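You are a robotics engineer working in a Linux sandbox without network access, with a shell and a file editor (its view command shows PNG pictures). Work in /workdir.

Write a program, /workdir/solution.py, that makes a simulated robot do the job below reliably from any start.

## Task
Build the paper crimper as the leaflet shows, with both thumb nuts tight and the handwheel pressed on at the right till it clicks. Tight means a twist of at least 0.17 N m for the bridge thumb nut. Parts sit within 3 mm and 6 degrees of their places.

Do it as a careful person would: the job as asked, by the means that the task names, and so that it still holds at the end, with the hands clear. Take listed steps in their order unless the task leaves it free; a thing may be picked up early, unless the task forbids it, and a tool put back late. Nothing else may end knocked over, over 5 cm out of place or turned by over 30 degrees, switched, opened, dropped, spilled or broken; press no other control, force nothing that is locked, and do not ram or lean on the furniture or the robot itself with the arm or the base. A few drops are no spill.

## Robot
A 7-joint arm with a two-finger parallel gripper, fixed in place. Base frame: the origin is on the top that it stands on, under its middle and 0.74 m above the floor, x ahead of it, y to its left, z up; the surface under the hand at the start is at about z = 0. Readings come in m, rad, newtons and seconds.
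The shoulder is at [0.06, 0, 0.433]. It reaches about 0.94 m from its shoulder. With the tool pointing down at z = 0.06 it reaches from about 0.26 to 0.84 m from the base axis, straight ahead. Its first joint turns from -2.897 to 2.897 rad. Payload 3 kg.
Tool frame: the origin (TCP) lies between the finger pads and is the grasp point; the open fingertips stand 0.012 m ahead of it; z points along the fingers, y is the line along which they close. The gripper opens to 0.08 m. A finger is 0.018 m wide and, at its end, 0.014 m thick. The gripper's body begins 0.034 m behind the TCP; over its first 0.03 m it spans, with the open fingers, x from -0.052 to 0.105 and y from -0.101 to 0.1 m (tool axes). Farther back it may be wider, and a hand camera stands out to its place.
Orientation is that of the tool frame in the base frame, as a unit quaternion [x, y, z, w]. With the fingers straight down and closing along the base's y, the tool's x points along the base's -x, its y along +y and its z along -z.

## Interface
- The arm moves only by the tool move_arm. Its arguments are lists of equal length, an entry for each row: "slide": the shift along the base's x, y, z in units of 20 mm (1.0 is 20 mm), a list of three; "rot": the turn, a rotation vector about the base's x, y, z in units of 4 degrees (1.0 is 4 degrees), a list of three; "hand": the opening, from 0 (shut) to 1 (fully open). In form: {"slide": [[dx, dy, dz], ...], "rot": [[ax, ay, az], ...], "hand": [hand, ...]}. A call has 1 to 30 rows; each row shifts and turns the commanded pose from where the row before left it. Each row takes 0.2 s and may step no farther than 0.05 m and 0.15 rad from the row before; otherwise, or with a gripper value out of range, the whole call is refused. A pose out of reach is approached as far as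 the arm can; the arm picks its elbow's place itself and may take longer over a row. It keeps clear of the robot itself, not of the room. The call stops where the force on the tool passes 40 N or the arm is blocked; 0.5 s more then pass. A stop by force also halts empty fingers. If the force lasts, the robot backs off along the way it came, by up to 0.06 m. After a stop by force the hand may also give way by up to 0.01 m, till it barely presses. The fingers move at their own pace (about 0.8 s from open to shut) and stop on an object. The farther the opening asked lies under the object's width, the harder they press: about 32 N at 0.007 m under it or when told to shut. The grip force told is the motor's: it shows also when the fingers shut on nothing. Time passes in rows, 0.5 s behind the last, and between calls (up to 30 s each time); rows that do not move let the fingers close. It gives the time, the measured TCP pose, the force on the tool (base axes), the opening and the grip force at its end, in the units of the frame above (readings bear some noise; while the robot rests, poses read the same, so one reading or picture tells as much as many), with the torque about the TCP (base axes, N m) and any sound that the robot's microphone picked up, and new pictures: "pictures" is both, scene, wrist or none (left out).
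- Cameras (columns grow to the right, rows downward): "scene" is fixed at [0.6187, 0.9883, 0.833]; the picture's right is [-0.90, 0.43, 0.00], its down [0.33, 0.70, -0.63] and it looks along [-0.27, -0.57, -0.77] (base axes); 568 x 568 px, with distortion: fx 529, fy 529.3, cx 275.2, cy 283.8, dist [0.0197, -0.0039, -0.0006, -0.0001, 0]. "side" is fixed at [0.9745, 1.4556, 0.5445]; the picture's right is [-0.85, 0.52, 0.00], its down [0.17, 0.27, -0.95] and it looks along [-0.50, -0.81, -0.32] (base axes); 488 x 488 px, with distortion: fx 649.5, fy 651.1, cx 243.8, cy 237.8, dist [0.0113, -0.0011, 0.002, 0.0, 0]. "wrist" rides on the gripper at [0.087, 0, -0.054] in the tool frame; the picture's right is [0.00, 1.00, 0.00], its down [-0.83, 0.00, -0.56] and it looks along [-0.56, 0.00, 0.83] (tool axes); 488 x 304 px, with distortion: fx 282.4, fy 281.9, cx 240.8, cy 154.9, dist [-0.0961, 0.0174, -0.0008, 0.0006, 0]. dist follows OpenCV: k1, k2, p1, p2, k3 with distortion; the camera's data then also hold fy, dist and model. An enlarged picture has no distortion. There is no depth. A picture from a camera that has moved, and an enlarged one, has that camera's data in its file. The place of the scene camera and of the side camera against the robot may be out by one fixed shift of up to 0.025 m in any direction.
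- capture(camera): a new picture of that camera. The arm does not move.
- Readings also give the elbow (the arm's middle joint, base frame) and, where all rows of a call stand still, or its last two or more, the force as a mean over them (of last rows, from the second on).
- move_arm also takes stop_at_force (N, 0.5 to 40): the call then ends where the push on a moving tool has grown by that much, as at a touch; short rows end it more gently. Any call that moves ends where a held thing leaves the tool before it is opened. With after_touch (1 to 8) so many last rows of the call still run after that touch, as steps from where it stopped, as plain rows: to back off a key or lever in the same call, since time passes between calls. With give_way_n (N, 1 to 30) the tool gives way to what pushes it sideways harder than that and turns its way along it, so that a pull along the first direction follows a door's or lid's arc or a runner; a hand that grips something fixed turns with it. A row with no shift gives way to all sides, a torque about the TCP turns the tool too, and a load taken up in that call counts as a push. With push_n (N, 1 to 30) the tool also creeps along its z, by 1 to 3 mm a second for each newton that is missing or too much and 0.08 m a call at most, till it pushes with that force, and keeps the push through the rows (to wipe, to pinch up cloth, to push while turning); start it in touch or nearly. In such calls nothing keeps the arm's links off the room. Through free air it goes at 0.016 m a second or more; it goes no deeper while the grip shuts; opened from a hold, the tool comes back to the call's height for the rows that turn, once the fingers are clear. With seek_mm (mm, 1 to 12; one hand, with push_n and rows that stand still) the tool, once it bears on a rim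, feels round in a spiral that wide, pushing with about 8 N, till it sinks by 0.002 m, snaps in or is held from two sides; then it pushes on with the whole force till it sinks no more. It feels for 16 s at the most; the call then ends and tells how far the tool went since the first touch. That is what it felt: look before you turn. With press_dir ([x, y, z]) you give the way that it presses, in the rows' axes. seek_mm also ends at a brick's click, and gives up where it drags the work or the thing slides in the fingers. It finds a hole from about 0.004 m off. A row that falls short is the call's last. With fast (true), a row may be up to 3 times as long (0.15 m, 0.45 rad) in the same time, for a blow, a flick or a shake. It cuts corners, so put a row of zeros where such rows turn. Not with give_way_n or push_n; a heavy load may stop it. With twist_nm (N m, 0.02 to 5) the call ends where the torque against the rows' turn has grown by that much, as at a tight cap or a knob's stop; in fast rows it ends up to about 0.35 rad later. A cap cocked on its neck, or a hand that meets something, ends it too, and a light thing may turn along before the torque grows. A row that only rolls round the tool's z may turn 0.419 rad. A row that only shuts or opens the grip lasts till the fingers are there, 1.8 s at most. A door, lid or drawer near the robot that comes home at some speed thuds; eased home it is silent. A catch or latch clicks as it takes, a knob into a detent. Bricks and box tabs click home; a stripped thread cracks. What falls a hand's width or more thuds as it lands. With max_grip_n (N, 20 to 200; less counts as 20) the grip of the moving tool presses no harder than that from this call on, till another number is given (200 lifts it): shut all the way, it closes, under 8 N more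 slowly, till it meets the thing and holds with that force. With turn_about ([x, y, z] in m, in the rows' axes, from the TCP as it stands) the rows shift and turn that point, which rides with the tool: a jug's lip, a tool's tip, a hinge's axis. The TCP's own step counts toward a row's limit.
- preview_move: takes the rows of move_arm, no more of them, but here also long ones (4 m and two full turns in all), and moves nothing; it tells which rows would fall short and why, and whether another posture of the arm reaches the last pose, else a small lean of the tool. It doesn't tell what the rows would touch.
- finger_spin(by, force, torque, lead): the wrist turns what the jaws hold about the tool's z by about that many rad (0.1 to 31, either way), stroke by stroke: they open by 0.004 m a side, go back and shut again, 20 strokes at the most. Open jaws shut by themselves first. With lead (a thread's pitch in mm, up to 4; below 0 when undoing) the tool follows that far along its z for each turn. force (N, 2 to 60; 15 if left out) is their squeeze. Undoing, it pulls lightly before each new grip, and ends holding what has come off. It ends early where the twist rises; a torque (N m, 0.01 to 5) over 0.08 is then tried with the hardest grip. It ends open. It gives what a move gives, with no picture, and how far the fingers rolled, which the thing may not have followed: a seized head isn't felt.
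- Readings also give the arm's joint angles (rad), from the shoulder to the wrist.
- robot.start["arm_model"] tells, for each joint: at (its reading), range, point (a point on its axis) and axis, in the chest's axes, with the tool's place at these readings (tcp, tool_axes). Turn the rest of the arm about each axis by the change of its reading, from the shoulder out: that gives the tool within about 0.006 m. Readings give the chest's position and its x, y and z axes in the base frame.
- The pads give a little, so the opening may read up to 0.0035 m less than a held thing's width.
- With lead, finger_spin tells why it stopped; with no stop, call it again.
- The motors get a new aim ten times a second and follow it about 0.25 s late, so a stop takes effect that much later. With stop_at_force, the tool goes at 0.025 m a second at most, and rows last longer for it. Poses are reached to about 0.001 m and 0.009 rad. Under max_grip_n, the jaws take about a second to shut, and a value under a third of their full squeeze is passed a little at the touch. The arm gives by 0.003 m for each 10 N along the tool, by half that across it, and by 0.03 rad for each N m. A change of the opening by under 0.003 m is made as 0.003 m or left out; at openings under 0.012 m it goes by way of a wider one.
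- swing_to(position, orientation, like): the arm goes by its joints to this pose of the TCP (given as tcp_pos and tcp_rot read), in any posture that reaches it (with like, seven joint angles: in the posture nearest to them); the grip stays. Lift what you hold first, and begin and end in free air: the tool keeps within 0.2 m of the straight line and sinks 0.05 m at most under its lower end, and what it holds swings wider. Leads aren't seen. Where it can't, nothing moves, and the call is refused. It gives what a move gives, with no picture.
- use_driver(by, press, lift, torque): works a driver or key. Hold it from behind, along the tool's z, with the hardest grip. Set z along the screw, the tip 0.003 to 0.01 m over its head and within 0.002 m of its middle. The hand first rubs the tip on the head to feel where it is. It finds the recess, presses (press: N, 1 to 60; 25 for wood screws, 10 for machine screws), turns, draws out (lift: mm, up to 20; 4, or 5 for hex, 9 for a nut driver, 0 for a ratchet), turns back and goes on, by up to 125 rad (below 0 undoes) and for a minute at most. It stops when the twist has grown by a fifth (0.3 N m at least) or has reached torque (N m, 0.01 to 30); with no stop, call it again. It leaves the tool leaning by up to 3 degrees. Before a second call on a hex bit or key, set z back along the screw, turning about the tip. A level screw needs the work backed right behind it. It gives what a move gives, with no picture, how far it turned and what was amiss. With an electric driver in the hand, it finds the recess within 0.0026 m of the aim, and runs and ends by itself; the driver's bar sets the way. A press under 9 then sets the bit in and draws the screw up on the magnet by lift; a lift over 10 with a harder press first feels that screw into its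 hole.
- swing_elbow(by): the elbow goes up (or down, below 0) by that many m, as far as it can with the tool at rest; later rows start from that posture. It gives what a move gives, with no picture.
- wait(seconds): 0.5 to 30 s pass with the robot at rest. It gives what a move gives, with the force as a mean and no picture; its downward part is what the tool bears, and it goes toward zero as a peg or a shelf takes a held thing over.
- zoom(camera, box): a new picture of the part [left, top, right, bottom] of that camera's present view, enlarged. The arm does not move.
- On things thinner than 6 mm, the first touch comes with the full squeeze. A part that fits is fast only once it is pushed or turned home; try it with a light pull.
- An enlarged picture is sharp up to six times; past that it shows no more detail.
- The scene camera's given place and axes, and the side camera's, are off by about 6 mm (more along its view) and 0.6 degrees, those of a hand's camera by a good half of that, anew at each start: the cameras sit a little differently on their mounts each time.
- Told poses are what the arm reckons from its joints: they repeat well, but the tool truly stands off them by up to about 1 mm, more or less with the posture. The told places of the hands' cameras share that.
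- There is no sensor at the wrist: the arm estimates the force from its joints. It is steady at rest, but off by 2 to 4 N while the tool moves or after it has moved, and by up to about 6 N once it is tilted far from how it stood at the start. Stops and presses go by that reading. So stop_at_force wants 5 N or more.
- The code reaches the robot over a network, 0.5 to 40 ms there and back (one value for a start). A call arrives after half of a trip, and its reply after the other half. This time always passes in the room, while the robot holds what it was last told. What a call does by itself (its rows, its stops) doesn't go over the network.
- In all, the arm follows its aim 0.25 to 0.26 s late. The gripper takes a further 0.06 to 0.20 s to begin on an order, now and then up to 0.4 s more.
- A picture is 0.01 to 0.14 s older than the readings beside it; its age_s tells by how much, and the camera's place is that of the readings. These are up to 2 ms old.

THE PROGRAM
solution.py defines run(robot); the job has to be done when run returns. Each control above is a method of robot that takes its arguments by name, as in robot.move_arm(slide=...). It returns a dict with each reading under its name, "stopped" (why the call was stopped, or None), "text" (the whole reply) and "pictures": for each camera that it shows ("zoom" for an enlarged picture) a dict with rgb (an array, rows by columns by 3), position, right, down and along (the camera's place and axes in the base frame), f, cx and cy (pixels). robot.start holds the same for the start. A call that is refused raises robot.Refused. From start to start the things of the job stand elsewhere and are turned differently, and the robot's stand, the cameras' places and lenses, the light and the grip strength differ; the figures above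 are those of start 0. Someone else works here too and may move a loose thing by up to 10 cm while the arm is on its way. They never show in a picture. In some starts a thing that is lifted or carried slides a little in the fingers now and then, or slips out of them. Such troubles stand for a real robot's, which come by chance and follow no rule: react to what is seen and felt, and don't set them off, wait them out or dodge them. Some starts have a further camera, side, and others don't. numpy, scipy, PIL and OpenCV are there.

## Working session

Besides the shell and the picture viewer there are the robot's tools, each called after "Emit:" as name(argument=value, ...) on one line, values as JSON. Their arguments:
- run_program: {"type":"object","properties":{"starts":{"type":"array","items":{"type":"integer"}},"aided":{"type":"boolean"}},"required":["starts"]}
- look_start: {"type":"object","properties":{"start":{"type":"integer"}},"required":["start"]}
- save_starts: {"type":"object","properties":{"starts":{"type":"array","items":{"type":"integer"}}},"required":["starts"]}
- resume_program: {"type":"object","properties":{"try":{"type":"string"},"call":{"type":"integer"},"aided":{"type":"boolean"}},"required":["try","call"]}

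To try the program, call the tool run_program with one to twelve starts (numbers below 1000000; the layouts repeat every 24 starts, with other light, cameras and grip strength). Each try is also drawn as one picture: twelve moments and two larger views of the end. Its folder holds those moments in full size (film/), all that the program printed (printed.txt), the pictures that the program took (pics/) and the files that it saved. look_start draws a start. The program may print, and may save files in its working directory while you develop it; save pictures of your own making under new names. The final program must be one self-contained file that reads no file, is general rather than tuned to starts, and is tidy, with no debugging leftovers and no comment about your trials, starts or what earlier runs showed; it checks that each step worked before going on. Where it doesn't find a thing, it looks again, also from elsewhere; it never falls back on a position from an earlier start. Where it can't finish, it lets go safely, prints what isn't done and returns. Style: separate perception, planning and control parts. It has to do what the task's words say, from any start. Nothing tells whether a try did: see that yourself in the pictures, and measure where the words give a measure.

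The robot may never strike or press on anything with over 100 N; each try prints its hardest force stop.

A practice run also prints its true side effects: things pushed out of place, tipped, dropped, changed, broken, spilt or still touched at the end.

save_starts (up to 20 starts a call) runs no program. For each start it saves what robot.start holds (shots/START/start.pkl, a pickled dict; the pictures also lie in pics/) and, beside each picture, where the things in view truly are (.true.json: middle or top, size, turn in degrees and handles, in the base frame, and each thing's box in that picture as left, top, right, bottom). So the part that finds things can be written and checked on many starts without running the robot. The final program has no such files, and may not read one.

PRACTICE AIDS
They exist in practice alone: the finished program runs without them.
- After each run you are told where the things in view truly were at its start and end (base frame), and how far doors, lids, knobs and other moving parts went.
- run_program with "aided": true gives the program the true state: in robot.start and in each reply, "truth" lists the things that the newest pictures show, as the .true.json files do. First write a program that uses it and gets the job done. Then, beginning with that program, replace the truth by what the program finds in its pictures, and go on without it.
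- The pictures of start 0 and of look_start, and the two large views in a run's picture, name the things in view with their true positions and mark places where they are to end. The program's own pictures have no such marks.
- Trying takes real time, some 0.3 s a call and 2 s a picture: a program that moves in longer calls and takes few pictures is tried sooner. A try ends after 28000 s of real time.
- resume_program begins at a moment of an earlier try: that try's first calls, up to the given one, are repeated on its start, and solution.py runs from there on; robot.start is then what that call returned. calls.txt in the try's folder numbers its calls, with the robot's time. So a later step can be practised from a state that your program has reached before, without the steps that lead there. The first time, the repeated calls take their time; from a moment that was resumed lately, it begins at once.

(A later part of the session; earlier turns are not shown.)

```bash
                if distance < 2.5 * MM and angle < 5:
                    return True
                stuck.append(Thing(step.kind, found.pose, 2.0))
        world.loose += stuck[-1:]
        return False


E
git -C /workdir status >/dev/null 2>&1; rm src/h_job.py; cat > src/i_job.py <<'E'
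# ================================================================================================
# The job
# ================================================================================================

ATTEMPTS = 8
FEELERS = [(0, 0), (0, 0), (0.8, 0), (-0.8, 0), (0, 0.8), (0, -0.8)]    # mm aside, after a jam
THREAD_PITCH = 1.0 * MM
FREE_TURN = 28            # rad for which a nut runs freely at the least
NUT_TWIST = 0.35          # N m: twice what is asked for, as the arm feels a twist only roughly
WHEEL_PUSH = 33           # N


class Builder:
    """Does the leaflet's steps, looking before and after each move that matters."""

    def __init__(self, robot):
        self.arm, self.world = Arm(robot), World()
        self.planner = Planner(robot.start, self.world)
        self.pilot = Pilot(self.arm, self.world, self.planner)
        self.scout = Scout(robot, self.pilot)

    # -- Taking parts up and putting them down -----------------------------------------------------

    def approach(self, thing, view, plan):
        """Goes to the stand-off of one of the picks that plan gives, and gives that pick or None."""
        kind = thing.kind
        for _ in range(3):
            pick = next((pick for pick in itertools.islice(plan(thing), 8)
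                         if self.pilot.try_travel(pick.stand_off)
                         and self.arm.can_reach(pick.tool, pick.lifted)), None)
            if pick is None:
                return None
            self.scout.review(thing, view)
            placing = kind.nearest(straightened(kind, thing.pose), pick.tool @ pick.in_hand)
            refined = replace(pick, tool=placing @ inverse(pick.in_hand))
            distance, angle = apart(pick.tool, refined.tool)
            if distance < 2 * MM and angle < 3:
                return refined
        raise Setback(f"the {kind.name} can't be made out well enough")

    def take(self, thing, pick):
        """From the stand-off: closes in, grips and lifts."""
        arm, kind = self.arm, thing.kind
        arm.grip(pick.width + PLAY)
        self.pilot.check(arm.glide(pick.tool @ pose((0, 0, -0.035)), stop_at_force=15))
        arrived = arm.glide(pick.tool, step=5 * MM, stop_at_force=9)
        if arrived:
            arm.settle(pick.tool)
            arm.grip(0)
        if not arrived or not -4.5 * MM < arm.opening - pick.width < 1.5 * MM:
            self.planner.failures.append(pick.tool)
            self.world.stray = thing.middle
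            arm.grip(min(max(arm.opening, pick.width) + PLAY, FULL_OPENING))
            arm.glide(pick.stand_off)
            raise Setback(f"the jaws didn't get round the {kind.name}")
        self.world.loose.remove(thing)
        self.pilot.held, self.pilot.width = Thing(kind, pick.in_hand), pick.width
        self.pilot.check(arm.glide(pick.lifted, step=6 * MM))

    def let_go(self):
        self.arm.grip(self.pilot.width + PLAY)
        self.pilot.held = None

    def put_down(self):
        """Sets the held part on a bare place of the mat, if it can so that it is gripped better."""
        arm, held, width = self.arm, self.pilot.held, self.pilot.width
        self.scout.measure_held()
        here = Thing(held.kind, arm.tool @ held.pose)
        landing = (self.planner.resting(here, held.pose, width, False)
                   or self.planner.resting(here, held.pose, width, True)
                   or next(map(tuple, self.planner.restings(here, held.pose, width, True)), None))
        if landing is None:
            raise Setback(f"there is no place for the {held.kind.name}")
        release, rest = landing
        tool = release @ inverse(held.pose)
        self.pilot.travel(shifted(tool, UP * 0.03))
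        self.scout.measure_held()
        placing = tool @ held.pose
        height = placing[2, 3] - held.kind.depth(placing[2, :3]) - MAT_TOP
        arm.glide(shifted(tool, -UP * (height + 0.7 * MM)), step=2 * MM, stop_at_force=7)
        self.pilot.check()
        self.let_go()
        self.world.loose.append(Thing(held.kind, rest, 2.0, 3 * MM))
        self.pilot.retreat()

    def restage(self, thing, view):
        """Moves a loose part to a better place, if it can. Tells whether it did."""
        pick = self.approach(thing, view, self.planner.staging_picks)
        if pick is not None:
            self.take(thing, pick)
            self.put_down()
        return pick is not None

    def fetch(self, step):
        """Gets the step's part into the jaws, with a grip that lets it go into its seat."""
        for _ in range(6):
            thing, view = self.scout.locate(step.kind)
            pick = self.approach(thing, view, lambda part: self.planner.direct_picks(part, step))
            if pick is not None:
                return self.take(thing, pick)
            if self.restage(thing, view):
                continue
            other = self.planner.hindrance(thing, step)
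            if other is None:
                break
            was_doubtful, view = other.doubt, self.scout.inspect(other)
            if view is not None and not was_doubtful and not self.restage(other, view):
                break
        thing.quality /= 2
        raise Setback(f"the {step.kind.name} can't be gripped")

    # -- Setting parts in ------------------------------------------------------------------------

    def aim(self, station):
        """The tool pose that puts the held part at this pose in the frame."""
        return self.world.frame.pose @ station @ inverse(self.pilot.held.pose)

    def stations_for_grip(self, step):
        """The held part's way into its seat. Where its grip allows none, it is put down."""
        seat = self.planner.seating(step, self.pilot.held.pose, self.pilot.width, self.arm.joints)
        if seat is None:
            self.put_down()
            raise Setback(f"the {step.kind.name} needs another grip")
        return step.stations(seat)

    def take_bearings(self, step):
        """Looks at the held part and the frame, and makes sure that the grip still does."""
        before = self.pilot.held.pose
        if not self.scout.measure_held():
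            self.put_down()
            raise Setback(f"the {step.kind.name} can't be made out in the jaws")
        self.scout.measure_frame()
        distance, angle = apart(before, self.pilot.held.pose)
        if distance > 1.5 * MM or angle > 2:
            self.stations_for_grip(step)

    def line_up(self, step, station):
        """Brings the held part to a pose in the frame, by sight."""
        for _ in range(4):
            self.take_bearings(step)
            distance, angle = apart(self.aim(station), self.arm.tool)
            self.pilot.check(self.arm.settle(self.aim(station)))
            if distance < 1.5 * MM and angle < 1.5:
                return
        raise Setback(f"the {step.kind.name} doesn't keep still in the jaws")

    def set_in(self, step):
        """Brings the held part over the frame and feels it into its place."""
        arm = self.arm
        *halts, end = self.stations_for_grip(step)
        self.pilot.travel(self.aim(halts[0]))
        self.take_bearings(step)
        self.pilot.check(arm.glide(*map(self.aim, halts), stop_at_force=20))
        sideways = np.eye(3)[np.abs(step.outward) < 0.5]
        for feeler in FEELERS:
            entry = at_mm(*feeler @ sideways) @ halts[-1]
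            self.line_up(step, entry)
            if self.enter(step, end):
                return
            self.pilot.check(arm.glide(self.aim(entry), step=4 * MM))
        self.pilot.check(arm.glide(*map(self.aim, halts[::-1])))
        self.put_down()
        raise Setback(f"the {step.kind.name} jams")

    def enter(self, step, end):
        """Slides the held part along the last of its way. Tells whether it got there."""
        if step.kind is WHEEL:
            return self.press_on(step, end)
        goal = self.aim(end)
        self.arm.glide(goal, step=1.6 * MM, stop_at_force=8 if step.kind is NUT else 14)
        self.pilot.check()
        return apart(self.arm.tool, goal)[0] < 2 * MM

    def press_on(self, step, end):
        """Presses the held wheel onto its shaft. Tells whether it clicked."""
        self.arm.glide(self.aim(at_mm(x=-8) @ end), step=MM, stop_at_force=WHEEL_PUSH)
        self.pilot.check()
        return "click" in self.arm.heard

    def tighten(self, step):
        """Starts the held nut on its thread, and turns it down stroke by stroke till it is tight."""
        arm = self.arm
        stud = self.world.frame.pose @ step.seat
        wound_up = (pose(stud[:3, 3] + UP * (FINGERTIP + 2.3 * MM))
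                    @ turned(UP, heading(arm.tool[:3, 1]) - 90) @ POINTING_DOWN)
        turns = [pose(-UP * THREAD_PITCH * angle / (2 * np.pi), -UP * angle)
                 for angle in np.arange(1, 28) * 0.14]
        arm.follow([stud @ turn @ inverse(stud) @ arm.tool for turn in turns], twist_nm=NUT_TWIST)
        total, stalls = 0.0, 0
        for _ in range(18):
            self.let_go()
            turn = (difference(wound_up, arm.tool)[3:] @ -UP + 0.5) % (2 * np.pi) - 0.5
            total += turn
            stalls = 0 if not stalled else stalls + 1 if turn < 1 else 1
            if stalls == 2 and total > FREE_TURN:
                return
            self.pilot.check(arm.roll(-turn, 0.4) and arm.settle(wound_up))
            arm.grip(0)
            if abs(arm.opening - self.pilot.width) > 4 * MM:
                break
            arm.roll(STROKE, 0.4 if total < FREE_TURN - STROKE else 0.145, twist_nm=NUT_TWIST)
        self.let_go()
        raise Setback("the thumb nut doesn't come tight")

    def install(self, step):
        self.set_in(step)
        if step.kind is NUT:
            self.tighten(step)
        self.let_go()
        way = (step.way[::-1] - step.outward * step.short) @ self.world.frame.pose[:3, :3].T * MM
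        self.pilot.check(self.arm.glide(*[shifted(self.arm.tool, shift) for shift in way]))
        if not self.scout.in_seat(step):
            raise Setback(f"the {step.kind.name} isn't in its seat")

    # -- The whole -------------------------------------------------------------------------------

    def do(self, step):
        if self.world.frame.doubt:
            self.scout.find_frame()
        if self.pilot.held is not None and self.pilot.held.kind is not step.kind:
            self.put_down()
        if self.pilot.held is None:
            self.fetch(step)
        self.install(step)
        self.world.note_step_done()

    def build(self):
        persist(self.scout.prepare)
        for step in STEPS:
            persist(self.do, step)

    def finish(self):
        """Leaves the hand empty and clear of the work."""
        if self.pilot.held is not None:
            self.put_down()
        if self.world.mat is not None:
            self.scout.park()


def persist(action, *arguments):
    """Tries an action again after a setback, and passes the last one on."""
    for attempts_left in reversed(range(ATTEMPTS)):
        try:
            return action(*arguments)
        except Setback as setback:
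            print(f"Setback: {setback}.")
            if not attempts_left:
                raise


def run(robot):
    builder = Builder(robot)
    with suppress(Setback):
        builder.build()
    with suppress(Setback):
        persist(builder.finish)
    left = [step.kind.name for step in STEPS[builder.world.done:]]
    print(f"Not fitted: {', '.join(left)}." if left else "The paper crimper is built.")
E
python - <<'E'
p='/workdir/src/i_job.py'; s=open(p).read()
s=s.replace("        arm.follow([stud @ turn @ inverse(stud) @ arm.tool for turn in turns], twist_nm=NUT_TWIST)\n        total, stalls = 0.0, 0\n","        arm.follow([stud @ turn @ inverse(stud) @ arm.tool for turn in turns], twist_nm=NUT_TWIST)\n        total, stalls = 0.0, 0\n")
s=s.replace("        for _ in range(18):\n            self.let_go()\n","        for _ in range(18):\n            stalled = \"torque\" in str(arm.stopped)\n            self.let_go()\n")
open(p,'w').write(s)
p='/workdir/src/a_geometry.py'; s=open(p).read()
s=s.replace("import contextmanager","import contextmanager, suppress"); open(p,'w').write(s)
p='/workdir/dev/tail.py'; s=open(p).read()
s=s.replace("""        if isinstance(o, Kind): return ('k', o.name)""","""        if isinstance(o, Kind): return ('k', o.name) if KN[o.name] is o else ('a', next(n for n in range(12) if assembly(n) is o))""")
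s=s.replace("""            for n, v in globals().items():
                if v is o: return ('c', n)""","""            for n, v in globals().items():
                if v is o: return ('c', n)
            return ('as', next(n for n in range(12) if assembly(n).shape is o))""")
s=s.replace("'b': lambda n: KN[n].shape}","'b': lambda n: KN[n].shape, 'a': assembly, 'as': lambda n: assembly(n).shape}")
s=s.replace("kind = FRAME if name == 'refit_frame' else a[1].kind if","kind = a[1].kind if").replace("ref = a[1] if name == 'refit_frame' else a[2] @","ref = a[2] @")
a=s.index("def _wrap_method"); b=s.index("_run = run")
s=s[:a]+'''def _wrap_method(name, show=lambda *a: ''):
    cls = Builder if hasattr(Builder, name) else Scout
    f = getattr(cls, name)
    def g(self, *a, **k):
        print(f"#{SPY[0].n} t{SPY[0].t:.0f} {name} {show(self, *a)}")
        if name in ('do', 'tighten', 'enter'): dump((self, name, a), f'state_{SPY[0].n}.pkl')
        return f(self, *a, **k)
    setattr(cls, name, g)
def desc(T): return f"p{np.degrees(np.arcsin(T[2,0])):.0f} r{np.degrees(np.arcsin(T[2,1])):.0f}"
_wrap_method('do', lambda s, st: f'===== {STEPS.index(st)} {st.kind.name}')
_wrap_method('take', lambda s, th, p, *r: f"{th.kind.name} {desc(p.tool)} w{p.width*1e3:.0f} {np.round(carry(p.in_hand, np.array(th.kind.waist) * MM)[::2] * 1e3)} c{p.cost:.1f}")
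for _n in ('put_down', 'survey', 'find_frame', 'tighten', 'enter'): _wrap_method(_n)
'''+s[b:]
s=s.replace("or 'stop_at_force' in kw):","or 'twist_nm' in kw or kw.get('stop_at_force', 0) > 25):")
s=s.replace("""f{o.get('ft_force')} w{o.get('gripper_width')}""","""f{o.get('ft_force')} w{o.get('gripper_width')} {('tz%s q7 %s' % (o['ft_torque'][2], o['joint angles'][6])) if 'twist_nm' in kw else ''}""")
s=s.replace("b.arm.read(robot.start); return","b.arm.read(robot.start); print('resumed', name); return")
open(p,'w').write(s)
E
./build.sh dev; grep -n "heard" runs/012_start6/dev.txt | head -2 | cut -c1-50; cd tmp; python -c "
import pickle; L=pickle.load(open('../runs/012_start6/log.pkl','rb')); print(L[34][2].keys(), L[34][2].get('heard'))"; cat t6.py
```

```text
2422 solution.py
12:  #35 swing_to {'position': [0.4646316348411599
dict_keys(['stopped', 'text', 'time_s', 'tcp_pos', 'tcp_rot', 'ft_force', 'ft_torque', 'gripper_width', 'grasp_force', 'joint angles', 'elbow', 'chest position', 'chest axes', 'heard']) thud
from ld import *; load(globals())
exec(open('mos.py').read())
KN={k.name:k for k in NM.values()}
def world(i):
    d=pickle.load(open(f'w{i}.pkl','rb')); s,T=shot(i); W=World(); W.mat=d['mat'];W.leaflet=d['leaflet'];W.frame=Thing(FRAME,d['F']);W.bare=d['bare']
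    for n,p,q in d['loose']:
        t=Thing(KN[n],p,q); tt=[x for x in T for key,kk in NM.items() if key in x['name'] and kk is t.kind]
        if tt:
            x=min(tt,key=lambda x:np.linalg.norm(t.middle-x['centre'])); t.pose=shifted(p,np.array(x['centre'])-t.middle)
            if not x['tilt'] or t.kind.spindle is not None:
                yaw=heading(p[:3,0]); t.pose=turned(UP,yaw); t.pose=shifted(t.pose,np.array(x['centre'])-t.middle)
        W.loose.append(t)
    return s,W
def desc(T): return f"p{np.degrees(np.arcsin(T[2,0])):.0f} r{np.degrees(np.arcsin(T[2,1])):.0f}"
if __name__=='__main__':
  for i in map(int,sys.argv[1:]):
    s,W=world(i); P=Planner(s,W); o=str(i)
    for st in STEPS:
        t0=time.time(); th=W.leads(st.kind)[0]
        pk=next(P.direct_picks(th,st),None); tag=''
        if pk is None: pk=next(P.staging_picks(th,st),None); tag='STAGE '
        r=np.linalg.norm(P.kinematics.outward(th.middle))
        o+=f' | {st.kind.name.split()[-2 if st.kind in(BEARING,PRESSURE,DRIVE_ROLLER,TOP_ROLLER) else -1][:4]} r{r:.2f} {tag}'+('NONE' if pk is None else f'{desc(pk.tool)} w{pk.width*1e3:.0f} {np.round(carry(pk.in_hand,np.array(st.kind.waist)*MM)[::2]*1e3).astype(int)} c{pk.cost:.1f}')+f' t{time.time()-t0:.0f}'
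        W.loose.remove(th); W.seated.append(st)
    print(o,flush=True)
```

```bash
cd /workdir; ls; wc -l src/*; cat build.sh; cat dev/tail.py; ls dev tmp | head -80
```

```text
__pycache__
bak
build.sh
dev
dt
pics
runs
shots
solution.py
src
start0
tmp
   175 src/a_geometry.py
   378 src/b_models.py
   272 src/c_vision.py
   256 src/d_search.py
   204 src/e_world.py
   436 src/f_planning.py
   132 src/g_control.py
   225 src/h_scout.py
   259 src/i_job.py
  2337 total
#!/bin/bash
# build.sh [dev [extra.py]]
cd /workdir; cat src/[a-z]_*.py > solution.py
if [ "$1" = dev ]; then cat dev/tail.py >> solution.py; [ -n "$2" ] && cat "$2" >> solution.py; fi
python -m py_compile solution.py && wc -l solution.py


# ---------------- DEV ONLY ----------------
import pickle, time, sys, os, traceback
KN = {k.name: k for k in PART_KINDS + [FRAME, MAT]}
class _Pick(pickle.Pickler):
    def persistent_id(s, o):
        if isinstance(o, Kind): return ('k', o.name) if KN[o.name] is o else ('a', next(n for n in range(12) if assembly(n) is o))
        if isinstance(o, Step): return ('s', STEPS.index(o))
        if isinstance(o, Spy): return ('r', 0)
        if isinstance(o, type) and o.__name__ in globals() and globals()[o.__name__] is o: return ('c', o.__name__)
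        if isinstance(o, Body):
            for n, k in KN.items():
                if k.shape is o: return ('b', n)
            for n, v in globals().items():
                if v is o: return ('c', n)
            return ('as', next(n for n in range(12) if assembly(n).shape is o))
    def reducer_override(s, o):
        if isinstance(o, View): return View, (o.rgb, o.camera, o.focal, o.centre, o.mat_colour)
        return NotImplemented
class _Unpick(pickle.Unpickler):
    def persistent_load(s, p):
        return {'k': lambda n: KN[n], 's': lambda i: STEPS[i], 'r': lambda _: SPY[0], 'c': lambda n: globals()[n], 'b': lambda n: KN[n].shape, 'a': assembly, 'as': lambda n: assembly(n).shape}[p[0]](p[1])
def dump(o, f):
    with open(f, 'wb') as h: _Pick(h).dump(o)
def undump(f):
    with open(f, 'rb') as h: return _Unpick(h).load()
SPY = [None]; SW = []; FITS = []
class Spy:
    def __init__(s, r): s.r = r; s.start = r.start; s.Refused = r.Refused; s.n = 0; s.log = []; s.truth = r.start.get('truth'); s.t = 0; s.q = np.array(r.start['joint angles'])
    def __getattr__(s, name):
        def call(**kw):
            s.n += 1
            try: o = getattr(s.r, name)(**kw)
            except s.Refused as e:
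                print(f'  #{s.n} REFUSED {name} {e}'); s.log.append((name, kw, str(e))); raise
            s.log.append((name, kw, {k: v for k, v in o.items() if k != 'pictures'}))
            if o.get('truth'): s.truth = o['truth']
            if name == 'swing_to': SW.append((round(o['time_s'] - s.t, 1), round(np.abs(np.array(o['joint angles']) - s.q).max(), 2), round(np.abs(np.array(o['joint angles']) - kw['like']).max(), 2)))
            s.t = o.get('time_s', s.t); s.q = np.array(o.get('joint angles', s.q))
            extra = [l for l in o['text'].split('\n') if not any(l.strip().startswith(k) for k in ('time_s', 'tcp_', 'ft_', 'gripper_w', 'grasp_f', 'joint', 'elbow', 'chest', 'mean force', 'every row', 'hardest', 'stops so far', 'joints allow', 'stopped'))]
            if name not in ('zoom', 'capture') and (extra or o['stopped'] or 'twist_nm' in kw or kw.get('stop_at_force', 0) > 25):
                print(f"  #{s.n} {name} {({k: v for k, v in kw.items() if k not in ('slide', 'rot', 'hand', 'pictures', 'position', 'like', 'orientation')})} z{o.get('tcp_pos', [0]*3)[2]} f{o.get('ft_force')} w{o.get('gripper_width')} {('tz%s q7 %s' % (o['ft_torque'][2], o['joint angles'][6])) if 'twist_nm' in kw else ''} {str(o['stopped'])[:110]} {' '.join(extra)[:400]}")
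            return o
        return call
def _wrap_fit(name):
    f = globals()[name]
    def g(*a, **k):
        t0 = time.time(); r = f(*a, **k)
        views = a[0] if isinstance(a[0], list) else [a[0]]
        kind = a[1].kind if name == 'refit_seated' else a[1]
        ref = a[2] @ a[1].seat if name == 'refit_seated' else a[2] @ a[3] if name == 'refit_held' else a[2]
        axes = a[2] if name in ('refit_held', 'refit_seated') else np.eye(4)
        d = difference(ref, r.pose); d[:3] = carry(r.pose, kind.shape.middle) - carry(ref, kind.shape.middle)
        d = np.r_[d[:3] @ axes[:3, :3] * 1e3, np.degrees(d[3:] @ axes[:3, :3])]
        print(f"  #{SPY[0].n} [{len(FITS)}] {name[6:]} {kind.name.split()[-1]} q{r.quality:.2f} (s{r.support:.2f} c{r.colour:.2f} v{r.seen:.2f}) d{' '.join(f'{x:.1f}' for x in d)}" + (f" at {np.round(carry(r.pose, kind.shape.middle) * 1e3, 1)}" if name == 'refit_loose' else ''))
        blockers = [x for x in a if isinstance(x, list) and x and isinstance(x[0], tuple)]
        FITS.append((name, views, kind, r.pose, blockers[0] if blockers else [], a))
        return r
    globals()[name] = g
for _n in ('refit_frame', 'refit_loose', 'refit_held', 'refit_seated'): _wrap_fit(_n)
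def _wrap_method(name, show=lambda *a: ''):
    cls = Builder if hasattr(Builder, name) else Scout
    f = getattr(cls, name)
    def g(self, *a, **k):
        print(f"#{SPY[0].n} t{SPY[0].t:.0f} {name} {show(self, *a)}")
        if name in ('do', 'tighten', 'enter'): dump((self, name, a), f'state_{SPY[0].n}.pkl')
        return f(self, *a, **k)
    setattr(cls, name, g)
def desc(T): return f"p{np.degrees(np.arcsin(T[2,0])):.0f} r{np.degrees(np.arcsin(T[2,1])):.0f}"
_wrap_method('do', lambda s, st: f'===== {STEPS.index(st)} {st.kind.name}')
_wrap_method('take', lambda s, th, p, *r: f"{th.kind.name} {desc(p.tool)} w{p.width*1e3:.0f} {np.round(carry(p.in_hand, np.array(th.kind.waist) * MM)[::2] * 1e3)} c{p.cost:.1f}")
for _n in ('put_down', 'survey', 'find_frame', 'tighten', 'enter'): _wrap_method(_n)
_run = run
def run(robot):
    SPY[0] = Spy(robot); t0 = time.time(); out = sys.stdout; sys.stdout = open('dev.txt', 'w', buffering=1)
    try: DEV(SPY[0])
    except BaseException as e: print(' ' + traceback.format_exc().replace('\n', '\n ')); print('EXC', repr(e))
    print('calls', SPY[0].n, 'sim', SPY[0].t, 'cpu', round(time.process_time()), 'wall', round(time.time() - t0))
    sys.stdout.close(); sys.stdout = out
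    print(''.join(l[:150] for l in open('dev.txt') if l[0] not in ' #')[-900:])
    pickle.dump(SW, open('sw.pkl', 'wb')); dump(FITS, 'fits.pkl'); pickle.dump(SPY[0].log, open('log.pkl', 'wb'))
def DEV(robot): _run(robot)
def resumed(robot, path):
    b, name, a = undump(path); b.arm.read(robot.start); print('resumed', name); return b, name, a
dev:
base.py
e1.py
e2.py
e3.py
e4.py
fit0.py
kin.py
r1.py
r2.py
tail.py
x1.py

tmp:
_all.py
a.png
b.png
c.png
col.py
d1.py
d2.py
dv.py
ex.py
ff.py
ff2.py
ff3.py
fp.py
frame.pkl
frame2.pkl
k.py
ld.py
lf.py
lf2.py
lg.py
m12.py
mont.py
mos.py
s0.png
s1.png
t1.py
t2.py
t3.py
t4.py
t5.py
t6.py
t7.py
t8.py
t9.py
w0.pkl
w1.pkl
w10.pkl
w11.pkl
w2.pkl
w3.pkl
w4.pkl
w5.pkl
w6.pkl
w7.pkl
w8.pkl
w9.pkl
```

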